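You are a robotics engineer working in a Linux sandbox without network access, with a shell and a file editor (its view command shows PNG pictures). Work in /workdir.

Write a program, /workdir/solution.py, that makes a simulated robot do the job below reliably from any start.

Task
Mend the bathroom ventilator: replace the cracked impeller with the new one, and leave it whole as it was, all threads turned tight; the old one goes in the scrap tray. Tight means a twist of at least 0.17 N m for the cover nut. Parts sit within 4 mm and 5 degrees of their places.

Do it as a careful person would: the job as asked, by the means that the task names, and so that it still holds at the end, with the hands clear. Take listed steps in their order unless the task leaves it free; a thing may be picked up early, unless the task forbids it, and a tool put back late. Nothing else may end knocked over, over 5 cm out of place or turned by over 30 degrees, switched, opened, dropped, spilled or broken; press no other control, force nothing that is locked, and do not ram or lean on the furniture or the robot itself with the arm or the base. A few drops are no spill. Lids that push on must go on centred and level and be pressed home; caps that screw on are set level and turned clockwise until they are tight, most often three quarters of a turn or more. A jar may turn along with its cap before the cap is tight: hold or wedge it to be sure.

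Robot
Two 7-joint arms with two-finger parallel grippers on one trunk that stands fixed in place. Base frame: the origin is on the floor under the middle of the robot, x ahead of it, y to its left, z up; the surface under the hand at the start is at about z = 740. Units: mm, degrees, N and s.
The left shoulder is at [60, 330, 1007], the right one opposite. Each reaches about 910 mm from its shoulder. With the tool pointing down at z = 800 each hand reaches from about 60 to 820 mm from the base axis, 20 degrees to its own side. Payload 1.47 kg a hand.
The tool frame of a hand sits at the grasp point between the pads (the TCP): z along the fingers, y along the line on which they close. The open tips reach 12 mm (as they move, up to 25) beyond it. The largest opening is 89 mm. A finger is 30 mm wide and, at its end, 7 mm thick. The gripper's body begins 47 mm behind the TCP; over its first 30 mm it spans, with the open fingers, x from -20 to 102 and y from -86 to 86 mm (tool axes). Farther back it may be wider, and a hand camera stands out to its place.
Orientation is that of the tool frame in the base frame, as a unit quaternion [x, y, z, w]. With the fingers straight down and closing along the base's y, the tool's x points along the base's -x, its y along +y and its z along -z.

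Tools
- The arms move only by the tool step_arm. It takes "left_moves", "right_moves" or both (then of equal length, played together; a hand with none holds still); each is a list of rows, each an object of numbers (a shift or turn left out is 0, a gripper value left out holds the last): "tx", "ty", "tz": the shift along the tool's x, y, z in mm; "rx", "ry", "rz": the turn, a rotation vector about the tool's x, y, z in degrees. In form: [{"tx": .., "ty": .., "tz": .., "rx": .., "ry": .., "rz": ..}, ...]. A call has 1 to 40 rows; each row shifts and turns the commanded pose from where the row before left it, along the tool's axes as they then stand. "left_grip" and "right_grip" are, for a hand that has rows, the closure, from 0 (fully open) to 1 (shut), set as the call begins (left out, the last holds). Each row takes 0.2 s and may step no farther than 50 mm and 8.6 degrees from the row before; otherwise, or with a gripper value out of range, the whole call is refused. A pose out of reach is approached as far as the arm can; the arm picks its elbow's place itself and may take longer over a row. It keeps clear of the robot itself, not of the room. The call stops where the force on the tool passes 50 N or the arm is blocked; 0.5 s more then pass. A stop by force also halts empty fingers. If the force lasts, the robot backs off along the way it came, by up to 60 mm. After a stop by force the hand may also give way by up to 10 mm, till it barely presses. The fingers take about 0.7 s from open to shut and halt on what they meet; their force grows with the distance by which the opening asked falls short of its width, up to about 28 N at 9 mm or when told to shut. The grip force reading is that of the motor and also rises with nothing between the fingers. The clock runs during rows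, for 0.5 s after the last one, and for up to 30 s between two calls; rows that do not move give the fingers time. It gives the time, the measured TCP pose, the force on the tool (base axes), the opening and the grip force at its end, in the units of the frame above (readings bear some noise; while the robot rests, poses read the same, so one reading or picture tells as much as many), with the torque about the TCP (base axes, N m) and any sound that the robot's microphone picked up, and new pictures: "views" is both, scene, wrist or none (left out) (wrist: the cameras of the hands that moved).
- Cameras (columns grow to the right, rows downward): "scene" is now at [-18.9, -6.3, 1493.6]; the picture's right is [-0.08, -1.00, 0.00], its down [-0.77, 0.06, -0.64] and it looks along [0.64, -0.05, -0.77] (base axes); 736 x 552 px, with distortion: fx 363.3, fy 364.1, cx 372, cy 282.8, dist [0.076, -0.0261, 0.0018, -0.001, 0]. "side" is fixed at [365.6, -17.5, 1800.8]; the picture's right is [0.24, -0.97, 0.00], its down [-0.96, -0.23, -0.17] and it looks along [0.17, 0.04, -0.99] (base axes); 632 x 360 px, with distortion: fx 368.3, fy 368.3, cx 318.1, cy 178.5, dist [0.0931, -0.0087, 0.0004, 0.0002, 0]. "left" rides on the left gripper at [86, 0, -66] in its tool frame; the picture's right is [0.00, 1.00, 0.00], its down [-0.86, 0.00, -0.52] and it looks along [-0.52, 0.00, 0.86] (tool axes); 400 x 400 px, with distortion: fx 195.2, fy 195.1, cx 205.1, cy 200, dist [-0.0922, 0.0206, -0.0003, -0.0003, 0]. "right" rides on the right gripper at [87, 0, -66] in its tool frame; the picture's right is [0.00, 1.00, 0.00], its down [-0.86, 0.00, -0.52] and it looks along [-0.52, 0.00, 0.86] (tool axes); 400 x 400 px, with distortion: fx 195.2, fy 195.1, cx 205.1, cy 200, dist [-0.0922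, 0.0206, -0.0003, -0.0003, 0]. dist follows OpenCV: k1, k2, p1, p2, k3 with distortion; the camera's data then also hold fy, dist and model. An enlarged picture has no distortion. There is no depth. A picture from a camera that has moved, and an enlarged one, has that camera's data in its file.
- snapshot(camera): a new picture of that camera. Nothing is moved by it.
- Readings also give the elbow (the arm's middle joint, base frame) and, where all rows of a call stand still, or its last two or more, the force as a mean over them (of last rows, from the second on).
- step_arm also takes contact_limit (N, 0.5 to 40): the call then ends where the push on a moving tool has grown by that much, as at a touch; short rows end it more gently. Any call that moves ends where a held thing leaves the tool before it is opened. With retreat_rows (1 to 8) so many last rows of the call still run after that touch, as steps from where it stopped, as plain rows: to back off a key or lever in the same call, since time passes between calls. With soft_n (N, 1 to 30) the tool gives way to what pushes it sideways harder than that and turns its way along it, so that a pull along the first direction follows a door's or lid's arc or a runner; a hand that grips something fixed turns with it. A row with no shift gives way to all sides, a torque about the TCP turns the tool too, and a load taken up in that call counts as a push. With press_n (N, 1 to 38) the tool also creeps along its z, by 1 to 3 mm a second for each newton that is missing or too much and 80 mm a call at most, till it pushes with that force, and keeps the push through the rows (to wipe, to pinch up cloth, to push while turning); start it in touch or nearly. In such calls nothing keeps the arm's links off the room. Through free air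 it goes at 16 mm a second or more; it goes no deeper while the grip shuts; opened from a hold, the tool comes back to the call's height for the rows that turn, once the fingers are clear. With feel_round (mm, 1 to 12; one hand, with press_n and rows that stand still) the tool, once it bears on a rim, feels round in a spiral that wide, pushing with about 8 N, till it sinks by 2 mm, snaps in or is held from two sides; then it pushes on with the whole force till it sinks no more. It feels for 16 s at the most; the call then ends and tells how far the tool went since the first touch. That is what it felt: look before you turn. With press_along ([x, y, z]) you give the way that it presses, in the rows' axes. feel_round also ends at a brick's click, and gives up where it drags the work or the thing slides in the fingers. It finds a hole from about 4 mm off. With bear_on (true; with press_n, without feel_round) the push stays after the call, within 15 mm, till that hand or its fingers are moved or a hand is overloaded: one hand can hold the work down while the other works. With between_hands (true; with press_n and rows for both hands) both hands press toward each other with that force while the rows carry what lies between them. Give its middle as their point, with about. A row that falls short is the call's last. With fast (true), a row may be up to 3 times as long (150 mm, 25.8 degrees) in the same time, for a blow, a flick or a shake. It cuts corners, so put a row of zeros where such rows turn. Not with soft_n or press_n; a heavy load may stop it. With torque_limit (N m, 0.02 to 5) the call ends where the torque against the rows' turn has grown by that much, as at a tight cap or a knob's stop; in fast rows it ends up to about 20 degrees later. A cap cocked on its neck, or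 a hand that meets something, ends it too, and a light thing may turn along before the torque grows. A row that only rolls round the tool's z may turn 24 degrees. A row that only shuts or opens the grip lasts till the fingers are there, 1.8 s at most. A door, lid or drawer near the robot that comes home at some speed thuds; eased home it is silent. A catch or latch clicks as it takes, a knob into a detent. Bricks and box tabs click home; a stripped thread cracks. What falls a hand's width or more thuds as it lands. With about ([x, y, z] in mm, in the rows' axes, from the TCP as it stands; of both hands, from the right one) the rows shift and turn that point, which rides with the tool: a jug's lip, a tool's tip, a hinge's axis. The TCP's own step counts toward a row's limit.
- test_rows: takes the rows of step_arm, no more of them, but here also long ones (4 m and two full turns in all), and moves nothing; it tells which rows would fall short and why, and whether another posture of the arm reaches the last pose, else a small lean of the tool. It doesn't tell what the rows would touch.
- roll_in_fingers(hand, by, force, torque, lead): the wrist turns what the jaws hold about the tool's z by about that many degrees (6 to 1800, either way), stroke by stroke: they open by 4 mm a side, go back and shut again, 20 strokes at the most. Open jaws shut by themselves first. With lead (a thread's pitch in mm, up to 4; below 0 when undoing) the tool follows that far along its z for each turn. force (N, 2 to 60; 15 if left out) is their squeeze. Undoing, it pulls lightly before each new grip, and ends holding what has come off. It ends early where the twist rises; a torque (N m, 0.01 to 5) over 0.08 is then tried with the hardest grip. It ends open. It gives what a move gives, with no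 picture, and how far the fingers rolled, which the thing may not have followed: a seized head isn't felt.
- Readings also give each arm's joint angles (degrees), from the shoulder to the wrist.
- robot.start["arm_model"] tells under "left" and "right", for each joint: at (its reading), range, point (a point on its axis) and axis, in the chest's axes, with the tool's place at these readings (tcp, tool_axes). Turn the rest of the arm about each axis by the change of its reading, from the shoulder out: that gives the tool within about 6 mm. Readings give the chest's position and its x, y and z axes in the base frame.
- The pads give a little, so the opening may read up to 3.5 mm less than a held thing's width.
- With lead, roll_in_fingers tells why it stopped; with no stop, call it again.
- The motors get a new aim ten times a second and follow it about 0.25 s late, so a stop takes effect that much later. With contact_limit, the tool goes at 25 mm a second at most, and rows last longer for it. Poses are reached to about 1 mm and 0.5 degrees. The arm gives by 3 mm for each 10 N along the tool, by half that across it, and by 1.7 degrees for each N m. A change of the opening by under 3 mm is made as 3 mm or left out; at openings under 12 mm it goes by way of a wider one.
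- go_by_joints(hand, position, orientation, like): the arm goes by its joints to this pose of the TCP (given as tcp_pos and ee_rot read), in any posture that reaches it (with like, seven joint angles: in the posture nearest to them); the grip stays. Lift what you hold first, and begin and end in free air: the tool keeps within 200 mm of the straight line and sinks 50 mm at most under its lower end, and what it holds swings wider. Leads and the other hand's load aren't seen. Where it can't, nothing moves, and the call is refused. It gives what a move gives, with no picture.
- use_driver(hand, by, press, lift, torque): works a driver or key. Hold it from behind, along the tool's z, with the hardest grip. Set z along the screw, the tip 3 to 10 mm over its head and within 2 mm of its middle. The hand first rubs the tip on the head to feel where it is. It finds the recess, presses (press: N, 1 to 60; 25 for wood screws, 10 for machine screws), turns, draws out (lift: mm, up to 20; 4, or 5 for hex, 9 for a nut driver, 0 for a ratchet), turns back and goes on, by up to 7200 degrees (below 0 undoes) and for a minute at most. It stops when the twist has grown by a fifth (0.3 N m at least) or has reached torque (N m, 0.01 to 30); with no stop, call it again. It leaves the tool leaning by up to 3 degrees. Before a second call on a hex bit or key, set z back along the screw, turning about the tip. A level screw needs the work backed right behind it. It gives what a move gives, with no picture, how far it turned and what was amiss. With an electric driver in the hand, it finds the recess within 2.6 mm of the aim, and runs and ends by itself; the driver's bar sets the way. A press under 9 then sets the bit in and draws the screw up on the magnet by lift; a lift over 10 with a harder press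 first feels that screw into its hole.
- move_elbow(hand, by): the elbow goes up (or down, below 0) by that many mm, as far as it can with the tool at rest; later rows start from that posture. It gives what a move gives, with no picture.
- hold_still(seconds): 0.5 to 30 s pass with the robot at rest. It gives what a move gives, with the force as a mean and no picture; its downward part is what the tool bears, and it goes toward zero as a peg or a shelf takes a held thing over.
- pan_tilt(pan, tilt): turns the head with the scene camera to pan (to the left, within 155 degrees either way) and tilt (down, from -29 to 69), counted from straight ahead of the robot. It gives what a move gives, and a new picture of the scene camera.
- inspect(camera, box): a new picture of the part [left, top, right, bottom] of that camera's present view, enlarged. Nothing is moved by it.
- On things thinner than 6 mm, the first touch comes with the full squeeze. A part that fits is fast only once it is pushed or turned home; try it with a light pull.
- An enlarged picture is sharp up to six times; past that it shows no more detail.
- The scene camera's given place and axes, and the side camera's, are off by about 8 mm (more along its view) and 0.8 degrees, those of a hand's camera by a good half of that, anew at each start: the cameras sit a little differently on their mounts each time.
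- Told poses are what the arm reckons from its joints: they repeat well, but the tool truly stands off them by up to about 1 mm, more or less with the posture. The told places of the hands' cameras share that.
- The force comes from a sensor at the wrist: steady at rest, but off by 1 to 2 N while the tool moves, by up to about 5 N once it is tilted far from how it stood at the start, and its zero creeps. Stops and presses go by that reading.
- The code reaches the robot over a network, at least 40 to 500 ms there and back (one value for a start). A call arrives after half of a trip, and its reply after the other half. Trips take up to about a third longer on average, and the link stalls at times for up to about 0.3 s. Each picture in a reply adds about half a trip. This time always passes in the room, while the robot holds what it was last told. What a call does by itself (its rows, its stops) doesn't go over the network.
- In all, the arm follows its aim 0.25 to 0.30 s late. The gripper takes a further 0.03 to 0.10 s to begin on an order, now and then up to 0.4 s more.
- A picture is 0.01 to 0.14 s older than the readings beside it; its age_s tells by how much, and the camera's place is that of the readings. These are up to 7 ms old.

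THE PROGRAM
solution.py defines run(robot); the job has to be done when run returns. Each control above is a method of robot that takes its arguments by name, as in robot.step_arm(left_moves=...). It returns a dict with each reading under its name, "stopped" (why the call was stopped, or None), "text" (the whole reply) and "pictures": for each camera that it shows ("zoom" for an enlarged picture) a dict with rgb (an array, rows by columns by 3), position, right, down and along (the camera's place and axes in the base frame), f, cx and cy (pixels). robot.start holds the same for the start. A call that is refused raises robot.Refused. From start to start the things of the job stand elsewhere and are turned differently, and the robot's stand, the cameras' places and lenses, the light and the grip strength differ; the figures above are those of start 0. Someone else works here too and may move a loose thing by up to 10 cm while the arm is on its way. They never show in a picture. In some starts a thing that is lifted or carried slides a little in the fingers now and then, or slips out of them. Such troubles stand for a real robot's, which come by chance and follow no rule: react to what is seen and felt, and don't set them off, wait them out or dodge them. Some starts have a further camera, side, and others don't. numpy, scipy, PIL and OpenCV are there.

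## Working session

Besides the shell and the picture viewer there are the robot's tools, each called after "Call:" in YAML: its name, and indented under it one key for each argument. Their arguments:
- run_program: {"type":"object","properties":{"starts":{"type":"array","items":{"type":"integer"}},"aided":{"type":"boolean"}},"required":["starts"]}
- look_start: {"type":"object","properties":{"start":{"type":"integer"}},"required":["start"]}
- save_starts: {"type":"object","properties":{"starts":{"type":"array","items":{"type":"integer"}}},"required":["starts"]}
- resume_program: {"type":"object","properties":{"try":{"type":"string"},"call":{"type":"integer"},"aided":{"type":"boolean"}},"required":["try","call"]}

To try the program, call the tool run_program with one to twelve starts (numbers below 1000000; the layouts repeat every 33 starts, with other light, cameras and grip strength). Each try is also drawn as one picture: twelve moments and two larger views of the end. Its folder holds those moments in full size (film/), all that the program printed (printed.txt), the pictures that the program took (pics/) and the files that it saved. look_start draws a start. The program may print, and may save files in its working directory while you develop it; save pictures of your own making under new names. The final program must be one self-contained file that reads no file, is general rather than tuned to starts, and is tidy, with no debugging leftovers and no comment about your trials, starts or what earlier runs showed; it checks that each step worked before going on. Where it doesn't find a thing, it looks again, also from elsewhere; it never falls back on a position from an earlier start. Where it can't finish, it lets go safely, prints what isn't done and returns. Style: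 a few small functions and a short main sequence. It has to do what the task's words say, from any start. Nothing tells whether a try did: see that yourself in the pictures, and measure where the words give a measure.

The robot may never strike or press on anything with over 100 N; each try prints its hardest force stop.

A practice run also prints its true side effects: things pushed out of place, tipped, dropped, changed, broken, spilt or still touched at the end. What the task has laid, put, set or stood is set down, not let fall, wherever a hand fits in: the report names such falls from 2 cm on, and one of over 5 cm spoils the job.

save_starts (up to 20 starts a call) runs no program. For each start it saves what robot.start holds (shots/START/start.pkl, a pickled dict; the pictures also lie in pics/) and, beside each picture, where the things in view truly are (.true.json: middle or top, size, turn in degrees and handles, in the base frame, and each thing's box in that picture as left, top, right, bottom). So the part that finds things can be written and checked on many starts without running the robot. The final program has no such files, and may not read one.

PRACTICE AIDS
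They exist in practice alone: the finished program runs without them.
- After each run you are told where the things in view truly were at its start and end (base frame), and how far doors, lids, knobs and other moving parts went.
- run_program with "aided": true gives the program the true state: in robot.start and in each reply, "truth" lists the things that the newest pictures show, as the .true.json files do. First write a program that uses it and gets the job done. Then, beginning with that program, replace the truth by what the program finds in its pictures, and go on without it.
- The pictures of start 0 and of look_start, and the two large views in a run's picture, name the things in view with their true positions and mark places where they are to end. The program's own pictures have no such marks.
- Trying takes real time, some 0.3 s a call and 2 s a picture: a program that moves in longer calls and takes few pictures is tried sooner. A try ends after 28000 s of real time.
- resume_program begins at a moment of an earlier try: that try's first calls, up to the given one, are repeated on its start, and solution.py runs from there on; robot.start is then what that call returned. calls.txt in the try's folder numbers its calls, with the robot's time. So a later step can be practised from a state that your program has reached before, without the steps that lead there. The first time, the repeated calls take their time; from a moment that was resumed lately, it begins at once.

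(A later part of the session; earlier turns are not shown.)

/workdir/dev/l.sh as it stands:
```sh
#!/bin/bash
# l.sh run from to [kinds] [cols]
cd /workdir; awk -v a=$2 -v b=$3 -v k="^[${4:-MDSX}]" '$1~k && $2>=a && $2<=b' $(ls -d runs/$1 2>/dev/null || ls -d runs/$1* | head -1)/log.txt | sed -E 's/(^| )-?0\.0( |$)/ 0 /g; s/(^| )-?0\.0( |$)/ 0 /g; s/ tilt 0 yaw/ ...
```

Call:
run_program:
  starts: [32,501,502,503,504,505,506,507,508,509]
  aided: true

```text
start 32: the program ran to its end; ended at 538 s after 173 calls; force stops 0; side effects: none; picture: runs/040_start32/film.png
truly, at the start (base frame, mm): new impeller middle [502.0, 98.0, 762.0], turned -166.0 degrees; inlet ring middle [645.0, 90.0, 814.0], turned -90.0 degrees; dust filter middle [645.0, 90.0, 829.0], turned -90.0 degrees; louvred cover middle [645.0, 90.0, 836.0], turned -90.0 degrees; cover nut middle [586.0, 149.0, 855.0], turned -90.0 degrees; cover nut middle [704.0, 31.0, 855.0], turned -90.0 degrees; scrap top [555.0, -250.0, 753.0], turned -90.0 degrees; scrap tray middle [555.0, -250.0, 762.0], turned -90.0 degrees; letter flap of flat 7 middle [512.0, -496.0, 1040.0], turned to -0.0 degrees (shut 0.0, open 80.0); letter box door of flat 7 middle [512.0, -496.0, 1007.0], turned to 0.0 degrees (shut 0.0, open 88.0); letter box door of flat 5 middle [512.0, -496.0, 1132.0], turned to 0.0 degrees (shut 0.0, open 88.0); letter box lock of flat 5 middle [412.0, -510.0, 1115.0], turned to 0.0 degrees (shut 0.0, open 90.0); letter box lock of flat 7 middle [412.0, -510.0, 990.0], turned to 0.0 degrees (shut 0.0, open 90.0); letter flap of flat 8 middle [242.0, -496.0, 1040.0], turned to -0.0 degrees (shut 0.0, open 80.0); letter box door of flat 8 middle [242.0, -496.0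, 1007.0], turned to 0.0 degrees (shut 0.0, open 88.0); letter box door of flat 6 middle [242.0, -496.0, 1132.0], turned to 0.0 degrees (shut 0.0, open 88.0)
truly, at the end (base frame, mm): new impeller middle [707.0, 285.0, 762.0], turned 59.0 degrees; inlet ring middle [626.0, 99.0, 814.0], turned -90.0 degrees; dust filter middle [626.0, 99.0, 829.0], turned -90.0 degrees; louvred cover middle [625.0, 99.0, 836.0], turned -90.0 degrees; cover nut middle [610.0, 284.0, 757.0], turned -7.0 degrees; cover nut middle [659.0, 103.0, 857.0], turned -95.0 degrees; scrap top [555.0, -250.0, 753.0], turned -90.0 degrees; letter box door of flat 8 middle [242.0, -496.0, 1007.0], turned to 0.0 degrees (shut 0.0, open 88.0); letter flap of flat 8 middle [242.0, -496.0, 1040.0], turned to -0.0 degrees (shut 0.0, open 80.0); letter box lock of flat 7 middle [412.0, -510.0, 990.0], turned to 0.0 degrees (shut 0.0, open 90.0); letter box door of flat 6 middle [242.0, -496.0, 1132.0], turned to 0.0 degrees (shut 0.0, open 88.0); letter box lock of flat 5 middle [412.0, -510.0, 1115.0], turned to 0.0 degrees (shut 0.0, open 90.0); letter flap of flat 6 middle [242.0, -496.0, 1165.0], turned to -0.0 degrees (shut 0.0, open 80.0); letter box door of flat 7 middle [512.0, -496.0, 1007.0], turned to 0.0 degrees (shut 0.0, open 88.0); letter flap of flat 7 middle [512.0, -496.0, 1040.0], turned to -0.0 degrees (shut 0.0, open 80.0); letter box lock of flat 8 middle [142.0, -510.0, 990.0], turned to 0.0 degrees (shut 0.0, open 90.0)
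truly, parts that move: letter flap of flat 7 turns from 0 (shut) to 80 (open) degrees: -0 at the start, -0 to -0 on the way, -0 at the end; letter box door of flat 7 turns from 0 (shut) to 88 (open) degrees: 0 at the start, 0 to 0 on the way, 0 at the end; letter box door of flat 5 turns from 0 (shut) to 88 (open) degrees: 0 at the start, 0 to 0 on the way, 0 at the end; letter box lock of flat 5 turns from 0 (shut) to 90 (open) degrees: 0 at the start, 0 to 0 on the way, 0 at the end; letter box lock of flat 7 turns from 0 (shut) to 90 (open) degrees: 0 at the start, 0 to 0 on the way, 0 at the end; letter flap of flat 8 turns from 0 (shut) to 80 (open) degrees: -0 at the start, -0 to -0 on the way, -0 at the end; letter box door of flat 8 turns from 0 (shut) to 88 (open) degrees: 0 at the start, 0 to 0 on the way, 0 at the end; letter box door of flat 6 turns from 0 (shut) to 88 (open) degrees: 0 at the start, 0 to 0 on the way, 0 at the end
take off far cover nut: the far cover nut slipped out of the fingers
take off far cover nut: the fingers met something at the far cover nut
take off far cover nut: the left hand did not get to [787.  74. 790.]
take off far cover nut: the left hand did not get to [836. 300. 790.]
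take off far cover nut: the left hand did not get to [821. 658. 790.]
Not done: take off far cover nut, take off cover, take off dust filter, take off inlet ring, take off spinner cap, scrap cracked impeller, put on new impeller, put on spinner cap, press home spinner cap, put on inlet ring, put on dust filter, put on cover, put on near cover nut, put on far cover nut, tighten near cover nut, tighten far cover nut, push back

start 501: the program ran to its end; ended at 871 s after 442 calls; force stops 0; side effects: none; picture: runs/040_start501/film.png
truly, at the start (base frame, mm): new impeller middle [518.0, 65.0, 762.0], turned -136.0 degrees; inlet ring middle [695.0, 140.0, 814.0], turned -90.0 degrees; dust filter middle [695.0, 140.0, 829.0], turned -90.0 degrees; louvred cover middle [695.0, 140.0, 836.0], turned -90.0 degrees; cover nut middle [636.0, 199.0, 855.0], turned -90.0 degrees; cover nut middle [754.0, 81.0, 855.0], turned -90.0 degrees; scrap top [605.0, -200.0, 753.0], turned -90.0 degrees; scrap tray middle [605.0, -200.0, 762.0], turned -90.0 degrees; letter box lock of flat 7 middle [462.0, -460.0, 990.0], turned to 0.0 degrees (shut 0.0, open 90.0); letter box door of flat 7 middle [562.0, -446.0, 1007.0], turned to 0.0 degrees (shut 0.0, open 88.0); letter flap of flat 7 middle [562.0, -446.0, 1040.0], turned to -0.0 degrees (shut 0.0, open 80.0); letter box lock of flat 5 middle [462.0, -460.0, 1115.0], turned to 0.0 degrees (shut 0.0, open 90.0); letter box door of flat 5 middle [562.0, -446.0, 1132.0], turned to 0.0 degrees (shut 0.0, open 88.0); letter box door of flat 8 middle [292.0, -446.0, 1007.0], turned to 0.0 degrees (shut 0.0, open 88.0); letter flap of flat 8 middle [292.0, -446.0, 1040.0], turned to -0.0 degrees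 (shut 0.0, open 80.0); letter flap of flat 5 middle [562.0, -446.0, 1165.0], turned to -0.0 degrees (shut 0.0, open 80.0)
truly, at the end (base frame, mm): new impeller middle [697.0, 137.0, 784.0], turned 89.0 degrees; inlet ring middle [697.0, 138.0, 814.0], turned -89.0 degrees; dust filter middle [698.0, 139.0, 829.0], turned -90.0 degrees; louvred cover middle [696.0, 138.0, 836.0], turned -90.0 degrees; cover nut middle [637.0, 198.0, 855.0], turned 32.0 degrees; cover nut middle [756.0, 80.0, 855.0], turned -32.0 degrees; cracked impeller middle [609.0, -204.0, 766.0], turned -179.0 degrees; scrap top [605.0, -200.0, 753.0], turned -90.0 degrees; letter box door of flat 8 middle [292.0, -446.0, 1007.0], turned to 0.0 degrees (shut 0.0, open 88.0); letter flap of flat 8 middle [292.0, -446.0, 1040.0], turned to -0.0 degrees (shut 0.0, open 80.0); letter box door of flat 6 middle [292.0, -446.0, 1132.0], turned to 0.0 degrees (shut 0.0, open 88.0); letter flap of flat 6 middle [292.0, -446.0, 1165.0], turned to -0.0 degrees (shut 0.0, open 80.0); letter box lock of flat 7 middle [462.0, -460.0, 990.0], turned to 0.0 degrees (shut 0.0, open 90.0); letter box lock of flat 8 middle [192.0, -460.0, 990.0], turned to 0.0 degrees (shut 0.0, open 90.0); letter box lock of flat 5 middle [462.0, -460.0, 1115.0], turned to 0.0 degrees (shut 0.0, open 90.0); letter box lock of flat 6 middle [192.0, -460.0, 1115.0], turned to 0.0 degrees (shut 0.0, open 90.0)
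truly, parts that move: letter box lock of flat 7 turns from 0 (shut) to 90 (open) degrees: 0 at the start, 0 to 0 on the way, 0 at the end; letter box door of flat 7 turns from 0 (shut) to 88 (open) degrees: 0 at the start, 0 to 0 on the way, 0 at the end; letter flap of flat 7 turns from 0 (shut) to 80 (open) degrees: -0 at the start, -0 to -0 on the way, -0 at the end; letter box lock of flat 5 turns from 0 (shut) to 90 (open) degrees: 0 at the start, 0 to 0 on the way, 0 at the end; letter box door of flat 5 turns from 0 (shut) to 88 (open) degrees: 0 at the start, 0 to 0 on the way, 0 at the end; letter box door of flat 8 turns from 0 (shut) to 88 (open) degrees: 0 at the start, 0 to 0 on the way, 0 at the end; letter flap of flat 8 turns from 0 (shut) to 80 (open) degrees: -0 at the start, -0 to -0 on the way, -0 at the end; letter flap of flat 5 turns from 0 (shut) to 80 (open) degrees: -0 at the start, -0 to -0 on the way, -0 at the end

start 502: the program ran to its end; ended at 999 s after 518 calls; force stops 0; side effects: none; picture: runs/040_start502/film.png
truly, at the start (base frame, mm): new impeller middle [502.0, 12.0, 762.0], turned 167.0 degrees; inlet ring middle [695.0, 140.0, 814.0], turned -90.0 degrees; dust filter middle [695.0, 140.0, 829.0], turned -90.0 degrees; louvred cover middle [695.0, 140.0, 836.0], turned -90.0 degrees; cover nut middle [636.0, 199.0, 855.0], turned -90.0 degrees; cover nut middle [754.0, 81.0, 855.0], turned -90.0 degrees; scrap top [605.0, -200.0, 753.0], turned -90.0 degrees; letter box lock of flat 7 middle [462.0, -460.0, 990.0], turned to 0.0 degrees (shut 0.0, open 90.0); letter box lock of flat 5 middle [462.0, -460.0, 1115.0], turned to 0.0 degrees (shut 0.0, open 90.0); letter box door of flat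 7 middle [562.0, -446.0, 1007.0], turned to 0.0 degrees (shut 0.0, open 88.0); letter flap of flat 7 middle [562.0, -446.0, 1040.0], turned to -0.0 degrees (shut 0.0, open 80.0); letter box door of flat 8 middle [292.0, -446.0, 1007.0], turned to 0.0 degrees (shut 0.0, open 88.0); letter flap of flat 8 middle [292.0, -446.0, 1040.0], turned to -0.0 degrees (shut 0.0, open 80.0); scrap tray middle [605.0, -200.0, 762.0], turned -90.0 degrees; letter box door of flat 5 middle [562.0, -446.0, 1132.0], turned to 0.0 degrees (shut 0.0, open 88.0); letter box door of flat 6 middle [292.0, -446.0, 1132.0], turned to 0.0 degrees (shut 0.0, open 88.0)
truly, at the end (base frame, mm): new impeller middle [697.0, 139.0, 784.0], turned 165.0 degrees; inlet ring middle [695.0, 140.0, 814.0], turned -89.0 degrees; dust filter middle [696.0, 140.0, 829.0], turned -94.0 degrees; louvred cover middle [696.0, 140.0, 836.0], turned -90.0 degrees; cover nut middle [636.0, 198.0, 855.0], turned 35.0 degrees; cover nut middle [755.0, 81.0, 855.0], turned -31.0 degrees; cracked impeller middle [605.0, -203.0, 766.0], turned 180.0 degrees; scrap top [605.0, -200.0, 753.0], turned -90.0 degrees; letter box door of flat 8 middle [292.0, -446.0, 1007.0], turned to 0.0 degrees (shut 0.0, open 88.0); letter flap of flat 8 middle [292.0, -446.0, 1040.0], turned to -0.0 degrees (shut 0.0, open 80.0); letter box door of flat 6 middle [292.0, -446.0, 1132.0], turned to 0.0 degrees (shut 0.0, open 88.0); letter flap of flat 6 middle [292.0, -446.0, 1165.0], turned to -0.0 degrees (shut 0.0, open 80.0); letter box lock of flat 8 middle [192.0, -460.0, 990.0], turned to 0.0 degrees (shut 0.0, open 90.0); letter box lock of flat 6 middle [192.0, -460.0, 1115.0], turned to 0.0 degrees (shut 0.0, open 90.0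); letter box door of flat 7 middle [562.0, -446.0, 1007.0], turned to 0.0 degrees (shut 0.0, open 88.0); letter flap of flat 7 middle [562.0, -446.0, 1040.0], turned to -0.0 degrees (shut 0.0, open 80.0)
truly, parts that move: letter box lock of flat 7 turns from 0 (shut) to 90 (open) degrees: 0 at the start, 0 to 0 on the way, 0 at the end; letter box lock of flat 5 turns from 0 (shut) to 90 (open) degrees: 0 at the start, 0 to 0 on the way, 0 at the end; letter box door of flat 7 turns from 0 (shut) to 88 (open) degrees: 0 at the start, 0 to 0 on the way, 0 at the end; letter flap of flat 7 turns from 0 (shut) to 80 (open) degrees: -0 at the start, -0 to -0 on the way, -0 at the end; letter box door of flat 8 turns from 0 (shut) to 88 (open) degrees: 0 at the start, 0 to 0 on the way, 0 at the end; letter flap of flat 8 turns from 0 (shut) to 80 (open) degrees: -0 at the start, -0 to -0 on the way, -0 at the end; letter box door of flat 5 turns from 0 (shut) to 88 (open) degrees: 0 at the start, 0 to 0 on the way, 0 at the end; letter box door of flat 6 turns from 0 (shut) to 88 (open) degrees: 0 at the start, 0 to 0 on the way, 0 at the end
take off far cover nut: the far cover nut slipped out of the fingers
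take off far cover nut: the far cover nut slipped out of the fingers

start 503: the program ran to its end; ended at 864 s after 440 calls; force stops 0; side effects: none; picture: runs/040_start503/film.png
truly, at the start (base frame, mm): new impeller middle [535.0, 69.0, 762.0], turned 91.0 degrees; inlet ring middle [695.0, 140.0, 814.0], turned -90.0 degrees; dust filter middle [695.0, 140.0, 829.0], turned -90.0 degrees; louvred cover middle [695.0, 140.0, 836.0], turned -90.0 degrees; cover nut middle [636.0, 199.0, 855.0], turned -90.0 degrees; cover nut middle [754.0, 81.0, 855.0], turned -90.0 degrees; scrap top [605.0, -200.0, 753.0], turned -90.0 degrees; letter box lock of flat 7 middle [462.0, -460.0, 990.0], turned to 0.0 degrees (shut 0.0, open 90.0); letter box lock of flat 5 middle [462.0, -460.0, 1115.0], turned to 0.0 degrees (shut 0.0, open 90.0); letter flap of flat 7 middle [562.0, -446.0, 1040.0], turned to -0.0 degrees (shut 0.0, open 80.0); letter box door of flat 7 middle [562.0, -446.0, 1007.0], turned to 0.0 degrees (shut 0.0, open 88.0); letter box door of flat 5 middle [562.0, -446.0, 1132.0], turned to 0.0 degrees (shut 0.0, open 88.0); letter flap of flat 8 middle [292.0, -446.0, 1040.0], turned to -0.0 degrees (shut 0.0, open 80.0); letter box door of flat 8 middle [292.0, -446.0, 1007.0], turned to 0.0 degrees (shut 0.0, open 88.0); scrap tray middle [605.0, -200.0, 762.0], turned -90.0 degrees; letter flap of flat 5 middle [562.0, -446.0, 1165.0], turned to -0.0 degrees (shut 0.0, open 80.0)
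truly, at the end (base frame, mm): new impeller middle [693.0, 140.0, 784.0], turned -44.0 degrees; inlet ring middle [695.0, 139.0, 814.0], turned -90.0 degrees; dust filter middle [695.0, 140.0, 829.0], turned -90.0 degrees; louvred cover middle [695.0, 138.0, 836.0], turned -90.0 degrees; cover nut middle [636.0, 199.0, 855.0], turned 34.0 degrees; cover nut middle [754.0, 81.0, 855.0], turned -35.0 degrees; cracked impeller middle [606.0, -202.0, 766.0], turned -179.0 degrees; scrap top [605.0, -200.0, 753.0], turned -90.0 degrees; letter box door of flat 8 middle [292.0, -446.0, 1007.0], turned to 0.0 degrees (shut 0.0, open 88.0); letter flap of flat 8 middle [292.0, -446.0, 1040.0], turned to -0.0 degrees (shut 0.0, open 80.0); letter box door of flat 6 middle [292.0, -446.0, 1132.0], turned to 0.0 degrees (shut 0.0, open 88.0); letter flap of flat 6 middle [292.0, -446.0, 1165.0], turned to -0.0 degrees (shut 0.0, open 80.0); letter box lock of flat 7 middle [462.0, -460.0, 990.0], turned to 0.0 degrees (shut 0.0, open 90.0); letter box lock of flat 8 middle [192.0, -460.0, 990.0], turned to 0.0 degrees (shut 0.0, open 90.0); letter box lock of flat 5 middle [462.0, -460.0, 1115.0], turned to 0.0 degrees (shut 0.0, open 90.0); letter box lock of flat 6 middle [192.0, -460.0, 1115.0], turned to 0.0 degrees (shut 0.0, open 90.0)
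truly, parts that move: letter box lock of flat 7 turns from 0 (shut) to 90 (open) degrees: 0 at the start, 0 to 0 on the way, 0 at the end; letter box lock of flat 5 turns from 0 (shut) to 90 (open) degrees: 0 at the start, 0 to 0 on the way, 0 at the end; letter flap of flat 7 turns from 0 (shut) to 80 (open) degrees: -0 at the start, -0 to -0 on the way, -0 at the end; letter box door of flat 7 turns from 0 (shut) to 88 (open) degrees: 0 at the start, 0 to 0 on the way, 0 at the end; letter box door of flat 5 turns from 0 (shut) to 88 (open) degrees: 0 at the start, 0 to 0 on the way, 0 at the end; letter flap of flat 8 turns from 0 (shut) to 80 (open) degrees: -0 at the start, -0 to -0 on the way, -0 at the end; letter box door of flat 8 turns from 0 (shut) to 88 (open) degrees: 0 at the start, 0 to 0 on the way, 0 at the end; letter flap of flat 5 turns from 0 (shut) to 80 (open) degrees: -0 at the start, -0 to -0 on the way, -0 at the end

start 504: the program ran to its end; ended at 938 s after 436 calls; force stops 0; side effects: none; picture: runs/040_start504/film.png
truly, at the start (base frame, mm): new impeller middle [471.0, 81.0, 762.0], turned -64.0 degrees; inlet ring middle [645.0, 40.0, 814.0], turned -90.0 degrees; dust filter middle [645.0, 40.0, 829.0], turned -90.0 degrees; louvred cover middle [645.0, 40.0, 836.0], turned -90.0 degrees; cover nut middle [586.0, 99.0, 855.0], turned -90.0 degrees; cover nut middle [704.0, -19.0, 855.0], turned -90.0 degrees; scrap top [555.0, -300.0, 753.0], turned -90.0 degrees; ventilator housing middle [645.0, 34.0, 807.0], turned -90.0 degrees; scrap tray middle [555.0, -300.0, 762.0], turned -90.0 degrees; work board middle [615.0, 40.0, 744.0], turned -90.0 degrees; letter flap of flat 7 middle [512.0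, -546.0, 1040.0], turned to -0.0 degrees (shut 0.0, open 80.0); letter box door of flat 5 middle [512.0, -546.0, 1132.0], turned to 0.0 degrees (shut 0.0, open 88.0); letter box lock of flat 5 middle [412.0, -560.0, 1115.0], turned to 0.0 degrees (shut 0.0, open 90.0); letter box door of flat 7 middle [512.0, -546.0, 1007.0], turned to 0.0 degrees (shut 0.0, open 88.0); letter flap of flat 5 middle [512.0, -546.0, 1165.0], turned to -0.0 degrees (shut 0.0, open 80.0); letter box lock of flat 7 middle [412.0, -560.0, 990.0], turned to 0.0 degrees (shut 0.0, open 90.0)
truly, at the end (base frame, mm): new impeller middle [646.0, 38.0, 784.0], turned 159.0 degrees; inlet ring middle [645.0, 40.0, 814.0], turned -90.0 degrees; dust filter middle [646.0, 39.0, 829.0], turned -90.0 degrees; louvred cover middle [645.0, 38.0, 836.0], turned -90.0 degrees; cover nut middle [586.0, 98.0, 855.0], turned -26.0 degrees; cover nut middle [704.0, -20.0, 855.0], turned 44.0 degrees; cracked impeller middle [559.0, -303.0, 766.0], turned 174.0 degrees; scrap top [555.0, -300.0, 753.0], turned -90.0 degrees; letter box door of flat 8 middle [242.0, -546.0, 1007.0], turned to 0.0 degrees (shut 0.0, open 88.0); letter flap of flat 8 middle [242.0, -546.0, 1040.0], turned to -0.0 degrees (shut 0.0, open 80.0); letter box lock of flat 7 middle [412.0, -560.0, 990.0], turned to 0.0 degrees (shut 0.0, open 90.0); letter box door of flat 6 middle [242.0, -546.0, 1132.0], turned to 0.0 degrees (shut 0.0, open 88.0); letter box lock of flat 5 middle [412.0, -560.0, 1115.0], turned to 0.0 degrees (shut 0.0, open 90.0); letter flap of flat 6 middle [242.0, -546.0, 1165.0], turned to -0.0 degrees (shut 0.0, open 80.0); letter box door of flat 7 middle [512.0, -546.0, 1007.0], turned to 0.0 degrees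 (shut 0.0, open 88.0); letter flap of flat 7 middle [512.0, -546.0, 1040.0], turned to -0.0 degrees (shut 0.0, open 80.0)
truly, parts that move: letter flap of flat 7 turns from 0 (shut) to 80 (open) degrees: -0 at the start, -0 to -0 on the way, -0 at the end; letter box door of flat 5 turns from 0 (shut) to 88 (open) degrees: 0 at the start, 0 to 0 on the way, 0 at the end; letter box lock of flat 5 turns from 0 (shut) to 90 (open) degrees: 0 at the start, 0 to 0 on the way, 0 at the end; letter box door of flat 7 turns from 0 (shut) to 88 (open) degrees: 0 at the start, 0 to 0 on the way, 0 at the end; letter flap of flat 5 turns from 0 (shut) to 80 (open) degrees: -0 at the start, -0 to -0 on the way, -0 at the end; letter box lock of flat 7 turns from 0 (shut) to 90 (open) degrees: 0 at the start, 0 to 0 on the way, 0 at the end; letter box door of flat 8 turns from 0 (shut) to 88 (open) degrees: 0 at the start, 0 to 0 on the way, 0 at the end; letter flap of flat 8 turns from 0 (shut) to 80 (open) degrees: -0 at the start, -0 to -0 on the way, -0 at the end

start 505: the program ran to its end; ended at 845 s after 433 calls; force stops 0; side effects: none; picture: runs/040_start505/film.png
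truly, at the start (base frame, mm): new impeller middle [500.0, -118.0, 762.0], turned 14.0 degrees; inlet ring middle [645.0, 40.0, 814.0], turned -90.0 degrees; dust filter middle [645.0, 40.0, 829.0], turned -90.0 degrees; louvred cover middle [645.0, 40.0, 836.0], turned -90.0 degrees; cover nut middle [586.0, 99.0, 855.0], turned -90.0 degrees; cover nut middle [704.0, -19.0, 855.0], turned -90.0 degrees; scrap top [555.0, -300.0, 753.0], turned -90.0 degrees; letter box lock of flat 5 middle [412.0, -560.0, 1115.0], turned to 0.0 degrees (shut 0.0, open 90.0); letter box door of flat 5 middle [512.0, -546.0, 1132.0], turned to 0.0 degrees (shut 0.0, open 88.0); letter flap of flat 7 middle [512.0, -546.0, 1040.0], turned to -0.0 degrees (shut 0.0, open 80.0); letter flap of flat 5 middle [512.0, -546.0, 1165.0], turned to -0.0 degrees (shut 0.0, open 80.0); letter box door of flat 7 middle [512.0, -546.0, 1007.0], turned to 0.0 degrees (shut 0.0, open 88.0); letter box lock of flat 7 middle [412.0, -560.0, 990.0], turned to 0.0 degrees (shut 0.0, open 90.0); scrap tray middle [555.0, -300.0, 762.0], turned -90.0 degrees; ventilator housing middle [645.0, 34.0, 807.0], turned -90.0 degrees; letter box door of flat 6 middle [242.0, -546.0, 1132.0], turned to 0.0 degrees (shut 0.0, open 88.0)
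truly, at the end (base frame, mm): new impeller middle [646.0, 38.0, 784.0], turned 107.0 degrees; inlet ring middle [646.0, 39.0, 814.0], turned -90.0 degrees; dust filter middle [645.0, 39.0, 829.0], turned -90.0 degrees; louvred cover middle [646.0, 39.0, 836.0], turned -90.0 degrees; cover nut middle [587.0, 99.0, 855.0], turned -25.0 degrees; cover nut middle [704.0, -19.0, 855.0], turned 49.0 degrees; cracked impeller middle [554.0, -302.0, 766.0], turned 174.0 degrees; scrap top [555.0, -300.0, 753.0], turned -90.0 degrees; letter box door of flat 8 middle [242.0, -546.0, 1007.0], turned to 0.0 degrees (shut 0.0, open 88.0); letter flap of flat 8 middle [242.0, -546.0, 1040.0], turned to -0.0 degrees (shut 0.0, open 80.0); letter box lock of flat 7 middle [412.0, -560.0, 990.0], turned to 0.0 degrees (shut 0.0, open 90.0); letter box door of flat 6 middle [242.0, -546.0, 1132.0], turned to 0.0 degrees (shut 0.0, open 88.0); letter flap of flat 6 middle [242.0, -546.0, 1165.0], turned to -0.0 degrees (shut 0.0, open 80.0); letter box door of flat 7 middle [512.0, -546.0, 1007.0], turned to 0.0 degrees (shut 0.0, open 88.0); letter flap of flat 7 middle [512.0, -546.0, 1040.0], turned to -0.0 degrees (shut 0.0, open 80.0); letter box door of flat 5 middle [512.0, -546.0, 1132.0], turned to 0.0 degrees (shut 0.0, open 88.0)
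truly, parts that move: letter box lock of flat 5 turns from 0 (shut) to 90 (open) degrees: 0 at the start, 0 to 0 on the way, 0 at the end; letter box door of flat 5 turns from 0 (shut) to 88 (open) degrees: 0 at the start, 0 to 0 on the way, 0 at the end; letter flap of flat 7 turns from 0 (shut) to 80 (open) degrees: -0 at the start, -0 to -0 on the way, -0 at the end; letter flap of flat 5 turns from 0 (shut) to 80 (open) degrees: -0 at the start, -0 to -0 on the way, -0 at the end; letter box door of flat 7 turns from 0 (shut) to 88 (open) degrees: 0 at the start, 0 to 0 on the way, 0 at the end; letter box lock of flat 7 turns from 0 (shut) to 90 (open) degrees: 0 at the start, 0 to 0 on the way, 0 at the end; letter box door of flat 6 turns from 0 (shut) to 88 (open) degrees: 0 at the start, 0 to 0 on the way, 0 at the end; letter box door of flat 8 turns from 0 (shut) to 88 (open) degrees: 0 at the start, 0 to 0 on the way, 0 at the end

start 506: the program ran to its end; ended at 908 s after 466 calls; force stops 0; side effects: none; picture: runs/040_start506/film.png
truly, at the start (base frame, mm): new impeller middle [530.0, 58.0, 762.0], turned 15.0 degrees; inlet ring middle [695.0, 140.0, 814.0], turned -90.0 degrees; dust filter middle [695.0, 140.0, 829.0], turned -90.0 degrees; louvred cover middle [695.0, 140.0, 836.0], turned -90.0 degrees; cover nut middle [636.0, 199.0, 855.0], turned -90.0 degrees; cover nut middle [754.0, 81.0, 855.0], turned -90.0 degrees; scrap top [605.0, -200.0, 753.0], turned -90.0 degrees; letter box door of flat 6 middle [292.0, -446.0, 1132.0], turned to 0.0 degrees (shut 0.0, open 88.0); letter flap of flat 6 middle [292.0, -446.0, 1165.0], turned to -0.0 degrees (shut 0.0, open 80.0); letter flap of flat 8 middle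 [292.0, -446.0, 1040.0], turned to -0.0 degrees (shut 0.0, open 80.0); letter box lock of flat 5 middle [462.0, -460.0, 1115.0], turned to 0.0 degrees (shut 0.0, open 90.0); letter box door of flat 8 middle [292.0, -446.0, 1007.0], turned to 0.0 degrees (shut 0.0, open 88.0); letter box door of flat 5 middle [562.0, -446.0, 1132.0], turned to 0.0 degrees (shut 0.0, open 88.0); letter flap of flat 5 middle [562.0, -446.0, 1165.0], turned to -0.0 degrees (shut 0.0, open 80.0); letter box lock of flat 7 middle [462.0, -460.0, 990.0], turned to 0.0 degrees (shut 0.0, open 90.0); letter flap of flat 7 middle [562.0, -446.0, 1040.0], turned to -0.0 degrees (shut 0.0, open 80.0)
truly, at the end (base frame, mm): new impeller middle [696.0, 141.0, 784.0], turned -118.0 degrees; inlet ring middle [695.0, 140.0, 814.0], turned -90.0 degrees; dust filter middle [696.0, 140.0, 829.0], turned -93.0 degrees; louvred cover middle [695.0, 140.0, 836.0], turned -90.0 degrees; cover nut middle [635.0, 199.0, 855.0], turned 31.0 degrees; cover nut middle [754.0, 81.0, 855.0], turned -27.0 degrees; cracked impeller middle [607.0, -203.0, 766.0], turned -176.0 degrees; scrap top [605.0, -200.0, 753.0], turned -90.0 degrees; letter box door of flat 8 middle [292.0, -446.0, 1007.0], turned to 0.0 degrees (shut 0.0, open 88.0); letter flap of flat 8 middle [292.0, -446.0, 1040.0], turned to -0.0 degrees (shut 0.0, open 80.0); letter box door of flat 6 middle [292.0, -446.0, 1132.0], turned to 0.0 degrees (shut 0.0, open 88.0); letter flap of flat 6 middle [292.0, -446.0, 1165.0], turned to -0.0 degrees (shut 0.0, open 80.0); letter box lock of flat 7 middle [462.0, -460.0, 990.0], turned to 0.0 degrees (shut 0.0, open 90.0); letter box lock of flat 8 middle [192.0, -460.0, 990.0], turned to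 0.0 degrees (shut 0.0, open 90.0); letter box lock of flat 5 middle [462.0, -460.0, 1115.0], turned to 0.0 degrees (shut 0.0, open 90.0); letter box lock of flat 6 middle [192.0, -460.0, 1115.0], turned to 0.0 degrees (shut 0.0, open 90.0)
truly, parts that move: letter box door of flat 6 turns from 0 (shut) to 88 (open) degrees: 0 at the start, 0 to 0 on the way, 0 at the end; letter flap of flat 6 turns from 0 (shut) to 80 (open) degrees: -0 at the start, -0 to -0 on the way, -0 at the end; letter flap of flat 8 turns from 0 (shut) to 80 (open) degrees: -0 at the start, -0 to -0 on the way, -0 at the end; letter box lock of flat 5 turns from 0 (shut) to 90 (open) degrees: 0 at the start, 0 to 0 on the way, 0 at the end; letter box door of flat 8 turns from 0 (shut) to 88 (open) degrees: 0 at the start, 0 to 0 on the way, 0 at the end; letter box door of flat 5 turns from 0 (shut) to 88 (open) degrees: 0 at the start, 0 to 0 on the way, 0 at the end; letter flap of flat 5 turns from 0 (shut) to 80 (open) degrees: -0 at the start, -0 to -0 on the way, -0 at the end; letter box lock of flat 7 turns from 0 (shut) to 90 (open) degrees: 0 at the start, 0 to 0 on the way, 0 at the end
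put on inlet ring: the inlet ring does not sit right

start 507: the program ran to its end; ended at 867 s after 437 calls; force stops 0; side effects: none; picture: runs/040_start507/film.png
truly, at the start (base frame, mm): new impeller middle [444.0, 28.0, 761.0], turned 128.0 degrees; inlet ring middle [645.0, 90.0, 814.0], turned -90.0 degrees; dust filter middle [645.0, 90.0, 829.0], turned -90.0 degrees; louvred cover middle [645.0, 90.0, 836.0], turned -90.0 degrees; cover nut middle [586.0, 149.0, 855.0], turned -90.0 degrees; cover nut middle [704.0, 31.0, 855.0], turned -90.0 degrees; scrap top [527.0, -144.0, 753.0], turned -1.0 degrees; ventilator housing middle [645.0, 84.0, 807.0], turned -90.0 degrees; work board middle [615.0, 90.0, 744.0], turned -90.0 degrees; letter box lock of flat 5 middle [412.0, -510.0, 1115.0], turned to 0.0 degrees (shut 0.0, open 90.0); letter box door of flat 6 middle [242.0, -496.0, 1132.0], turned to 0.0 degrees (shut 0.0, open 88.0); letter flap of flat 8 middle [242.0, -496.0, 1040.0], turned to -0.0 degrees (shut 0.0, open 80.0); letter box door of flat 5 middle [512.0, -496.0, 1132.0], turned to 0.0 degrees (shut 0.0, open 88.0); letter box door of flat 8 middle [242.0, -496.0, 1007.0], turned to 0.0 degrees (shut 0.0, open 88.0); letter flap of flat 5 middle [512.0, -496.0, 1165.0], turned to -0.0 degrees (shut 0.0, open 80.0); letter box lock of flat 7 middle [412.0, -510.0, 990.0], turned to 0.0 degrees (shut 0.0, open 90.0)
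truly, at the end (base frame, mm): new impeller middle [647.0, 90.0, 784.0], turned 128.0 degrees; inlet ring middle [646.0, 90.0, 814.0], turned -89.0 degrees; dust filter middle [648.0, 89.0, 829.0], turned -89.0 degrees; louvred cover middle [645.0, 90.0, 836.0], turned -90.0 degrees; cover nut middle [586.0, 149.0, 855.0], turned -27.0 degrees; cover nut middle [705.0, 32.0, 855.0], turned -28.0 degrees; cracked impeller middle [528.0, -146.0, 766.0], turned 180.0 degrees; scrap top [527.0, -144.0, 753.0], turned -1.0 degrees; letter box door of flat 8 middle [242.0, -496.0, 1007.0], turned to 0.0 degrees (shut 0.0, open 88.0); letter flap of flat 8 middle [242.0, -496.0, 1040.0], turned to -0.0 degrees (shut 0.0, open 80.0); letter box lock of flat 7 middle [412.0, -510.0, 990.0], turned to 0.0 degrees (shut 0.0, open 90.0); letter box door of flat 6 middle [242.0, -496.0, 1132.0], turned to 0.0 degrees (shut 0.0, open 88.0); letter box lock of flat 5 middle [412.0, -510.0, 1115.0], turned to 0.0 degrees (shut 0.0, open 90.0); letter box door of flat 7 middle [512.0, -496.0, 1007.0], turned to 0.0 degrees (shut 0.0, open 88.0); letter flap of flat 7 middle [512.0, -496.0, 1040.0], turned to -0.0 degrees (shut 0.0, open 80.0); letter box lock of flat 8 middle [142.0, -510.0, 990.0], turned to 0.0 degrees (shut 0.0, open 90.0)
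truly, parts that move: letter box lock of flat 5 turns from 0 (shut) to 90 (open) degrees: 0 at the start, 0 to 0 on the way, 0 at the end; letter box door of flat 6 turns from 0 (shut) to 88 (open) degrees: 0 at the start, 0 to 0 on the way, 0 at the end; letter flap of flat 8 turns from 0 (shut) to 80 (open) degrees: -0 at the start, -0 to -0 on the way, -0 at the end; letter box door of flat 5 turns from 0 (shut) to 88 (open) degrees: 0 at the start, 0 to 0 on the way, 0 at the end; letter box door of flat 8 turns from 0 (shut) to 88 (open) degrees: 0 at the start, 0 to 0 on the way, 0 at the end; letter flap of flat 5 turns from 0 (shut) to 80 (open) degrees: -0 at the start, -0 to -0 on the way, -0 at the end; letter box lock of flat 7 turns from 0 (shut) to 90 (open) degrees: 0 at the start, 0 to 0 on the way, 0 at the end; letter flap of flat 7 turns from 0 (shut) to 80 (open) degrees: -0 at the start, -0 to -0 on the way, -0 at the end

start 508: the program ran to its end; ended at 856 s after 451 calls; force stops 0; side effects: none; picture: runs/040_start508/film.png
truly, at the start (base frame, mm): new impeller middle [520.0, -37.0, 762.0], turned -104.0 degrees; inlet ring middle [695.0, 90.0, 814.0], turned -90.0 degrees; dust filter middle [695.0, 90.0, 829.0], turned -90.0 degrees; louvred cover middle [695.0, 90.0, 836.0], turned -90.0 degrees; cover nut middle [636.0, 149.0, 855.0], turned -90.0 degrees; cover nut middle [754.0, 31.0, 855.0], turned -90.0 degrees; scrap top [605.0, -250.0, 753.0], turned -90.0 degrees; letter box door of flat 6 middle [292.0, -496.0, 1132.0], turned to 0.0 degrees (shut 0.0, open 88.0); letter flap of flat 6 middle [292.0, -496.0, 1165.0], turned to -0.0 degrees (shut 0.0, open 80.0); letter flap of flat 8 middle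 [292.0, -496.0, 1040.0], turned to -0.0 degrees (shut 0.0, open 80.0); letter box lock of flat 5 middle [462.0, -510.0, 1115.0], turned to 0.0 degrees (shut 0.0, open 90.0); letter box door of flat 8 middle [292.0, -496.0, 1007.0], turned to 0.0 degrees (shut 0.0, open 88.0); letter box lock of flat 7 middle [462.0, -510.0, 990.0], turned to 0.0 degrees (shut 0.0, open 90.0); letter box door of flat 5 middle [562.0, -496.0, 1132.0], turned to 0.0 degrees (shut 0.0, open 88.0); letter flap of flat 5 middle [562.0, -496.0, 1165.0], turned to -0.0 degrees (shut 0.0, open 80.0); letter box lock of flat 6 middle [192.0, -510.0, 1115.0], turned to 0.0 degrees (shut 0.0, open 90.0)
truly, at the end (base frame, mm): new impeller middle [694.0, 90.0, 784.0], turned 31.0 degrees; inlet ring middle [695.0, 90.0, 814.0], turned -90.0 degrees; dust filter middle [696.0, 89.0, 829.0], turned -87.0 degrees; louvred cover middle [696.0, 90.0, 836.0], turned -90.0 degrees; cover nut middle [636.0, 149.0, 855.0], turned -22.0 degrees; cover nut middle [753.0, 31.0, 855.0], turned -28.0 degrees; cracked impeller middle [605.0, -252.0, 766.0], turned -178.0 degrees; scrap top [605.0, -250.0, 753.0], turned -90.0 degrees; letter box door of flat 8 middle [292.0, -496.0, 1007.0], turned to 0.0 degrees (shut 0.0, open 88.0); letter flap of flat 8 middle [292.0, -496.0, 1040.0], turned to -0.0 degrees (shut 0.0, open 80.0); letter box door of flat 6 middle [292.0, -496.0, 1132.0], turned to 0.0 degrees (shut 0.0, open 88.0); letter flap of flat 6 middle [292.0, -496.0, 1165.0], turned to -0.0 degrees (shut 0.0, open 80.0); letter box lock of flat 7 middle [462.0, -510.0, 990.0], turned to 0.0 degrees (shut 0.0, open 90.0); letter box lock of flat 8 middle [192.0, -510.0, 990.0], turned to 0.0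 degrees (shut 0.0, open 90.0); letter box lock of flat 5 middle [462.0, -510.0, 1115.0], turned to 0.0 degrees (shut 0.0, open 90.0); letter box lock of flat 6 middle [192.0, -510.0, 1115.0], turned to 0.0 degrees (shut 0.0, open 90.0)
truly, parts that move: letter box door of flat 6 turns from 0 (shut) to 88 (open) degrees: 0 at the start, 0 to 0 on the way, 0 at the end; letter flap of flat 6 turns from 0 (shut) to 80 (open) degrees: -0 at the start, -0 to -0 on the way, -0 at the end; letter flap of flat 8 turns from 0 (shut) to 80 (open) degrees: -0 at the start, -0 to -0 on the way, -0 at the end; letter box lock of flat 5 turns from 0 (shut) to 90 (open) degrees: 0 at the start, 0 to 0 on the way, 0 at the end; letter box door of flat 8 turns from 0 (shut) to 88 (open) degrees: 0 at the start, 0 to 0 on the way, 0 at the end; letter box lock of flat 7 turns from 0 (shut) to 90 (open) degrees: 0 at the start, 0 to 0 on the way, 0 at the end; letter box door of flat 5 turns from 0 (shut) to 88 (open) degrees: 0 at the start, 0 to 0 on the way, 0 at the end; letter flap of flat 5 turns from 0 (shut) to 80 (open) degrees: -0 at the start, -0 to -0 on the way, -0 at the end
put on dust filter: the dust filter slipped out of the fingers

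start 509: the program ran to its end; ended at 875 s after 402 calls; force stops 0; side effects: none; picture: runs/040_start509/film.png
truly, at the start (base frame, mm): new impeller middle [477.0, 88.0, 762.0], turned 172.0 degrees; inlet ring middle [645.0, 140.0, 814.0], turned -90.0 degrees; dust filter middle [645.0, 140.0, 829.0], turned -90.0 degrees; louvred cover middle [645.0, 140.0, 836.0], turned -90.0 degrees; cover nut middle [586.0, 199.0, 855.0], turned -90.0 degrees; cover nut middle [704.0, 81.0, 855.0], turned -90.0 degrees; scrap top [538.0, -115.0, 753.0], turned 95.0 degrees; scrap tray middle [538.0, -115.0, 762.0], turned 95.0 degrees; letter box door of flat 5 middle [512.0, -446.0, 1132.0], turned to 0.0 degrees (shut 0.0, open 88.0); letter flap of flat 7 middle [512.0, -446.0, 1040.0], turned to -0.0 degrees (shut 0.0, open 80.0); letter box door of flat 7 middle [512.0, -446.0, 1007.0], turned to 0.0 degrees (shut 0.0, open 88.0); letter flap of flat 5 middle [512.0, -446.0, 1165.0], turned to -0.0 degrees (shut 0.0, open 80.0); letter box lock of flat 5 middle [412.0, -460.0, 1115.0], turned to 0.0 degrees (shut 0.0, open 90.0); letter box lock of flat 7 middle [412.0, -460.0, 990.0], turned to 0.0 degrees (shut 0.0, open 90.0); ventilator housing middle [645.0, 134.0, 807.0], turned -90.0 degrees; letter box door of flat 6 middle [242.0, -446.0, 1132.0], turned to 0.0 degrees (shut 0.0, open 88.0)
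truly, at the end (base frame, mm): new impeller middle [643.0, 141.0, 784.0], turned 36.0 degrees; inlet ring middle [644.0, 141.0, 814.0], turned -90.0 degrees; dust filter middle [646.0, 141.0, 829.0], turned -90.0 degrees; louvred cover middle [644.0, 141.0, 836.0], turned -90.0 degrees; cover nut middle [584.0, 200.0, 855.0], turned -20.0 degrees; cover nut middle [703.0, 83.0, 855.0], turned -32.0 degrees; cracked impeller middle [541.0, -117.0, 766.0], turned -178.0 degrees; scrap top [538.0, -115.0, 753.0], turned 95.0 degrees; letter box door of flat 8 middle [242.0, -446.0, 1007.0], turned to 0.0 degrees (shut 0.0, open 88.0); letter flap of flat 8 middle [242.0, -446.0, 1040.0], turned to -0.0 degrees (shut 0.0, open 80.0); letter box lock of flat 7 middle [412.0, -460.0, 990.0], turned to 0.0 degrees (shut 0.0, open 90.0); letter box door of flat 6 middle [242.0, -446.0, 1132.0], turned to 0.0 degrees (shut 0.0, open 88.0); letter flap of flat 6 middle [242.0, -446.0, 1165.0], turned to -0.0 degrees (shut 0.0, open 80.0); letter box door of flat 7 middle [512.0, -446.0, 1007.0], turned to 0.0 degrees (shut 0.0, open 88.0); letter flap of flat 7 middle [512.0, -446.0, 1040.0], turned to -0.0 degrees (shut 0.0, open 80.0); letter box lock of flat 8 middle [142.0, -460.0, 990.0], turned to 0.0 degrees (shut 0.0, open 90.0)
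truly, parts that move: letter box door of flat 5 turns from 0 (shut) to 88 (open) degrees: 0 at the start, 0 to 0 on the way, 0 at the end; letter flap of flat 7 turns from 0 (shut) to 80 (open) degrees: -0 at the start, -0 to -0 on the way, -0 at the end; letter box door of flat 7 turns from 0 (shut) to 88 (open) degrees: 0 at the start, 0 to 0 on the way, 0 at the end; letter flap of flat 5 turns from 0 (shut) to 80 (open) degrees: -0 at the start, -0 to -0 on the way, -0 at the end; letter box lock of flat 5 turns from 0 (shut) to 90 (open) degrees: 0 at the start, 0 to 0 on the way, 0 at the end; letter box lock of flat 7 turns from 0 (shut) to 90 (open) degrees: 0 at the start, 0 to 0 on the way, 0 at the end; letter box door of flat 6 turns from 0 (shut) to 88 (open) degrees: 0 at the start, 0 to 0 on the way, 0 at the end; letter box door of flat 8 turns from 0 (shut) to 88 (open) degrees: 0 at the start, 0 to 0 on the way, 0 at the end
```

```bash
cd /workdir && cat src/*.py > solution.py; grep -E "^[SX]" runs/040_start32/log.txt | cut -c1-120; dev/l.sh 040_start32 118 173 MX 175 | tail -52
```

```text
S 0 survey [] real 0
S 20 draw_near [] real 66
S 52 take_off ['near cover nut'] real 160
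S 94 take_off ['far cover nut'] real 378
X 128 the far cover nut slipped out of the fingers
X 143 the fingers met something at the far cover nut
X 154 the left hand did not get to [787.  74. 790.]
X 164 the left hand did not get to [836. 300. 790.]
X 170 the left hand did not get to [821. 658. 790.]
S 170 stand_clear [] real 858
118l strokes @ 685.4 41.3 853.3 -179.8 -0.1 -0.1 |e 0.3 0.6 0.4 0.1 |F -0.6 -0.5 0.8 |T 0.02 |w 35.9 
119l strokes @ 684.9 40.5 852.6 -179.7 0 -0.1 |e -0.2 -0.2 -0.3 0.2 |F 0.3 -0.7 0.2 |T 0.02 |w 24.8 
120l unscrew @ 685.1 40.2 853.8 130.5 -0.1 0 |e 0.1 -0.4 0.8 0.3 |F -0.4 0.4 2.3 |T -0.01 |w 24.8 
121l unscrew @ 685.1 40.2 853.8 130.2 0 0.1 |e 0 -0.5 -5.2 0 |F 0 -0.4 -1.1 |T 0.03 |w 24.8 r5 force  w 
122l strokes @ 685.2 40.8 853.1 -179.9 0 -0.2 |e 0.1 0.2 0.1 0 |F -0.1 -0.4 -0.2 |T 0.02 |w 36.7 
123l strokes @ 685.2 40.5 853.2 -179.8 0 0 |e 0.1 -0.1 0.2 0.1 |F -0.4 -0.7 -0.2 |T 0.05 |w 24.3 
124l unscrew @ 685.4 40.1 853.8 130.4 -0.3 0 |e 0.3 -0.5 0.8 0.2 |F -0.4 -0.3 2.5 |T 0.02 |w 24.0 
125l unscrew @ 684.9 40.8 859.4 130.2 -0.2 0.2 |e -0.2 0.2 0.4 0 |F 0.1 -0.5 -0.6 |T 0.01 |w 24.0 
126l lift @ 684.4 40.3 884.4 130.2 -0.2 0.2 |e -0.7 -0.3 0.4 0 |F -0.1 -0.5 -0.8 |T 0.02 |w 24.0 
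127l lift @ 685.7 41.0 883.5 130.3 0 -0.1 |e 0.6 0.4 -0.5 0.1 |F 0.1 -0.6 -0.5 |T 0.02 |w 24.0 
128l travel @ 639.0 122.6 884.2 55.9 -0.1 -0.2 |e 90.0 -162.6 100.2 145.9 |F 0 -0.5 -0.4 |T 0.02 |w 0 r9 held thing left the tool; the commanded p 
X 128 the far cover nut slipped out of the fingers
129l release @ 638.9 122.5 884.1 55.9 -0.1 -0.2 |e -0.1 -0.1 -0.1 0 |F 0.2 -0.5 -0.2 |T 0.02 |w 15.9 
130l release @ 638.5 122.7 923.7 55.9 -0.1 -0.2 |e -0.5 0.1 -0.5 0 |F 0 -0.6 -0.2 |T 0.02 |w 15.9 
131l travel @ 419.6 219.8 1050.5 -160.4 -0.2 0 |e -0.4 -0.2 0.5 -0.4 |F -0.4 -0.7 0.4 |T 0.01 |w 15.9 
133l travel @ 416.7 249.9 1090.4 -167.7 0.1 0.2 |e 0.3 0.1 0.4 0 |F 0 -0.3 -0.2 |T 0.01 |w 15.9 
135l travel @ 599.5 123.3 980.0 -170.8 0 -0.3 |e -0.5 0.7 0 0.2 |F 0.1 -0.6 0 |T 0.02 |w 15.9 
137l travel @ 439.6 397.2 798.4 55.8 -0.1 -0.2 |e 1.7 0.1 -0.6 -0.2 |F 0.1 -0.5 -0.1 |T 0.02 |w 40.8 
139l travel @ 441.3 413.7 792.9 180.3 0.1 -0.3 |e 0.9 -0.2 -0.5 0.1 |F -0.1 -0.3 0.4 |T 0.02 |w 40.8 
141l travel @ 443.2 432.1 772.9 177.5 -35.1 4.1 |e -0.9 0.4 -0.4 -0.3 |F 0.6 1.1 0.1 |T -0.09 |w 40.8 
142l lower @ 443.9 431.8 747.4 178.2 -34.8 3.8 |e -0.2 0.1 4.1 0.4 |F -0.3 1.1 2.1 |T -0.08 |w 40.8 r10 force   
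143l straddle @ 443.8 431.3 777.5 178.1 -34.8 3.8 |e -0.1 -0.5 0.1 -0.1 |F 0.7 1.2 0.6 |T -0.10 |w 40.8 
X 143 the fingers met something at the far cover nut
145l travel @ 420.6 219.8 1048.6 -160.0 -0.2 -0.2 |e 0.6 -0.2 -1.4 0 |F 0.2 -0.5 -0.1 |T 0.01 |w 40.8 
147l travel @ 416.2 249.5 1090.4 -167.5 0.3 0.2 |e -0.1 -0.3 0.4 0.2 |F -0.1 -0.8 -0.3 |T 0.01 |w 40.8 
149l travel @ 444.6 420.3 979.7 -136.8 0.1 0.1 |e 0.5 0.3 -0.3 0 |F 0 -0.9 0.3 |T 0.01 |w 40.8 
151l travel @ 559.3 119.0 1059.5 -172.7 -0.3 -0.3 |e -0.7 -1.0 -0.5 0.1 |F 0.2 -0.7 0.2 |T 0.01 |w 40.8 
153l travel @ 650.9 100.8 985.5 -172.1 -13.4 -0.1 |e -136.5 26.9 195.5 -1.7 |F -0.3 -0.3 -0.3 |T 0.01 |w 40.8 ['left hand out of reach, approached as far as the arm can: row 4
154l travel @ 651.9 100.6 983.1 -172.1 -13.4 -0.3 |e -135.5 26.6 193.1 -1.8 |F -0.1 -0.8 -0.2 |T 0.00 |w 40.8 ['left hand out of reach, approached as far as the arm can: row 1
X 154 the left hand did not get to [787.  74. 790.]
155l travel @ 415.8 250.4 1089.8 -167.4 0.2 0.3 |e -0.6 0.6 -0.2 0.3 |F -0.2 -0.2 0.2 |T 0.01 |w 40.8 
157l travel @ 445.0 419.9 980.6 -136.8 0.3 0 |e 0.9 -0.1 0.6 0 |F 0 -0.4 0.3 |T 0.01 |w 40.8 
159l travel @ 558.5 119.2 1058.9 -172.9 -0.4 -0.4 |e -1.5 -0.8 -1.1 -0.1 |F 0.2 -0.4 0.5 |T 0.02 |w 40.8 
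161l travel @ 439.9 240.1 1059.3 -163.3 0.2 0.1 |e -0.1 0.1 -0.7 0 |F 0.3 -0.7 -0.1 |T 0.02 |w 40.8 
163l travel @ 791.7 292.4 903.0 66.7 -2.4 -0.1 |e -44.3 -7.8 113.0 -29.8 |F 0.4 0.8 -0.2 |T 0.02 |w 40.8 ['left hand out of reach, approached as far as the arm can: row 31 (ro
164l travel @ 791.8 292.8 900.0 67.1 -2.4 0 |e -44.2 -7.4 110.0 -29.4 |F 0.4 0.4 0 |T 0.02 |w 40.8 ['left hand out of reach, approached as far as the arm can: row 1 (row 1: th
X 164 the left hand did not get to [836. 300. 790.]
165l travel @ 415.6 248.8 1090.2 -167.6 0.2 0.1 |e -0.8 -0.9 0.2 0.1 |F 0 0 -0.1 |T 0.00 |w 40.8 
167l travel @ 444.9 420.2 979.8 -136.7 -0.1 0.3 |e 0.8 0.2 -0.2 0.1 |F 0.2 -0.4 -0.4 |T 0.02 |w 40.8 
169l travel @ 791.1 639.5 891.6 72.9 -2.2 0.2 |e -29.8 -18.9 101.6 -17.8 |F 1.1 1.0 0 |T 0.05 |w 40.8 ['left hand out of reach, approached as far as the arm can: row 29 (row 2
170l travel @ 790.8 639.6 888.5 73.4 -2.4 0 |e -30.1 -18.8 98.5 -17.3 |F 1.0 1.0 -0.4 |T 0.05 |w 40.8 ['left hand out of reach, approached as far as the arm can: row 1 (row 1:
X 170 the left hand did not get to [821. 658. 790.]
171l travel @ 419.3 221.3 1050.8 -160.1 -0.2 -0.2 |e -0.7 1.3 0.8 -0.1 |F -0.2 0 0.3 |T 0.01 |w 40.8 
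173l travel @ 419.8 219.4 1049.5 -160.0 0 -0.2 |e -0.2 -0.6 -0.5 0 |F 0 -0.4 0.2 |T 0.01 |w 40.8 
```

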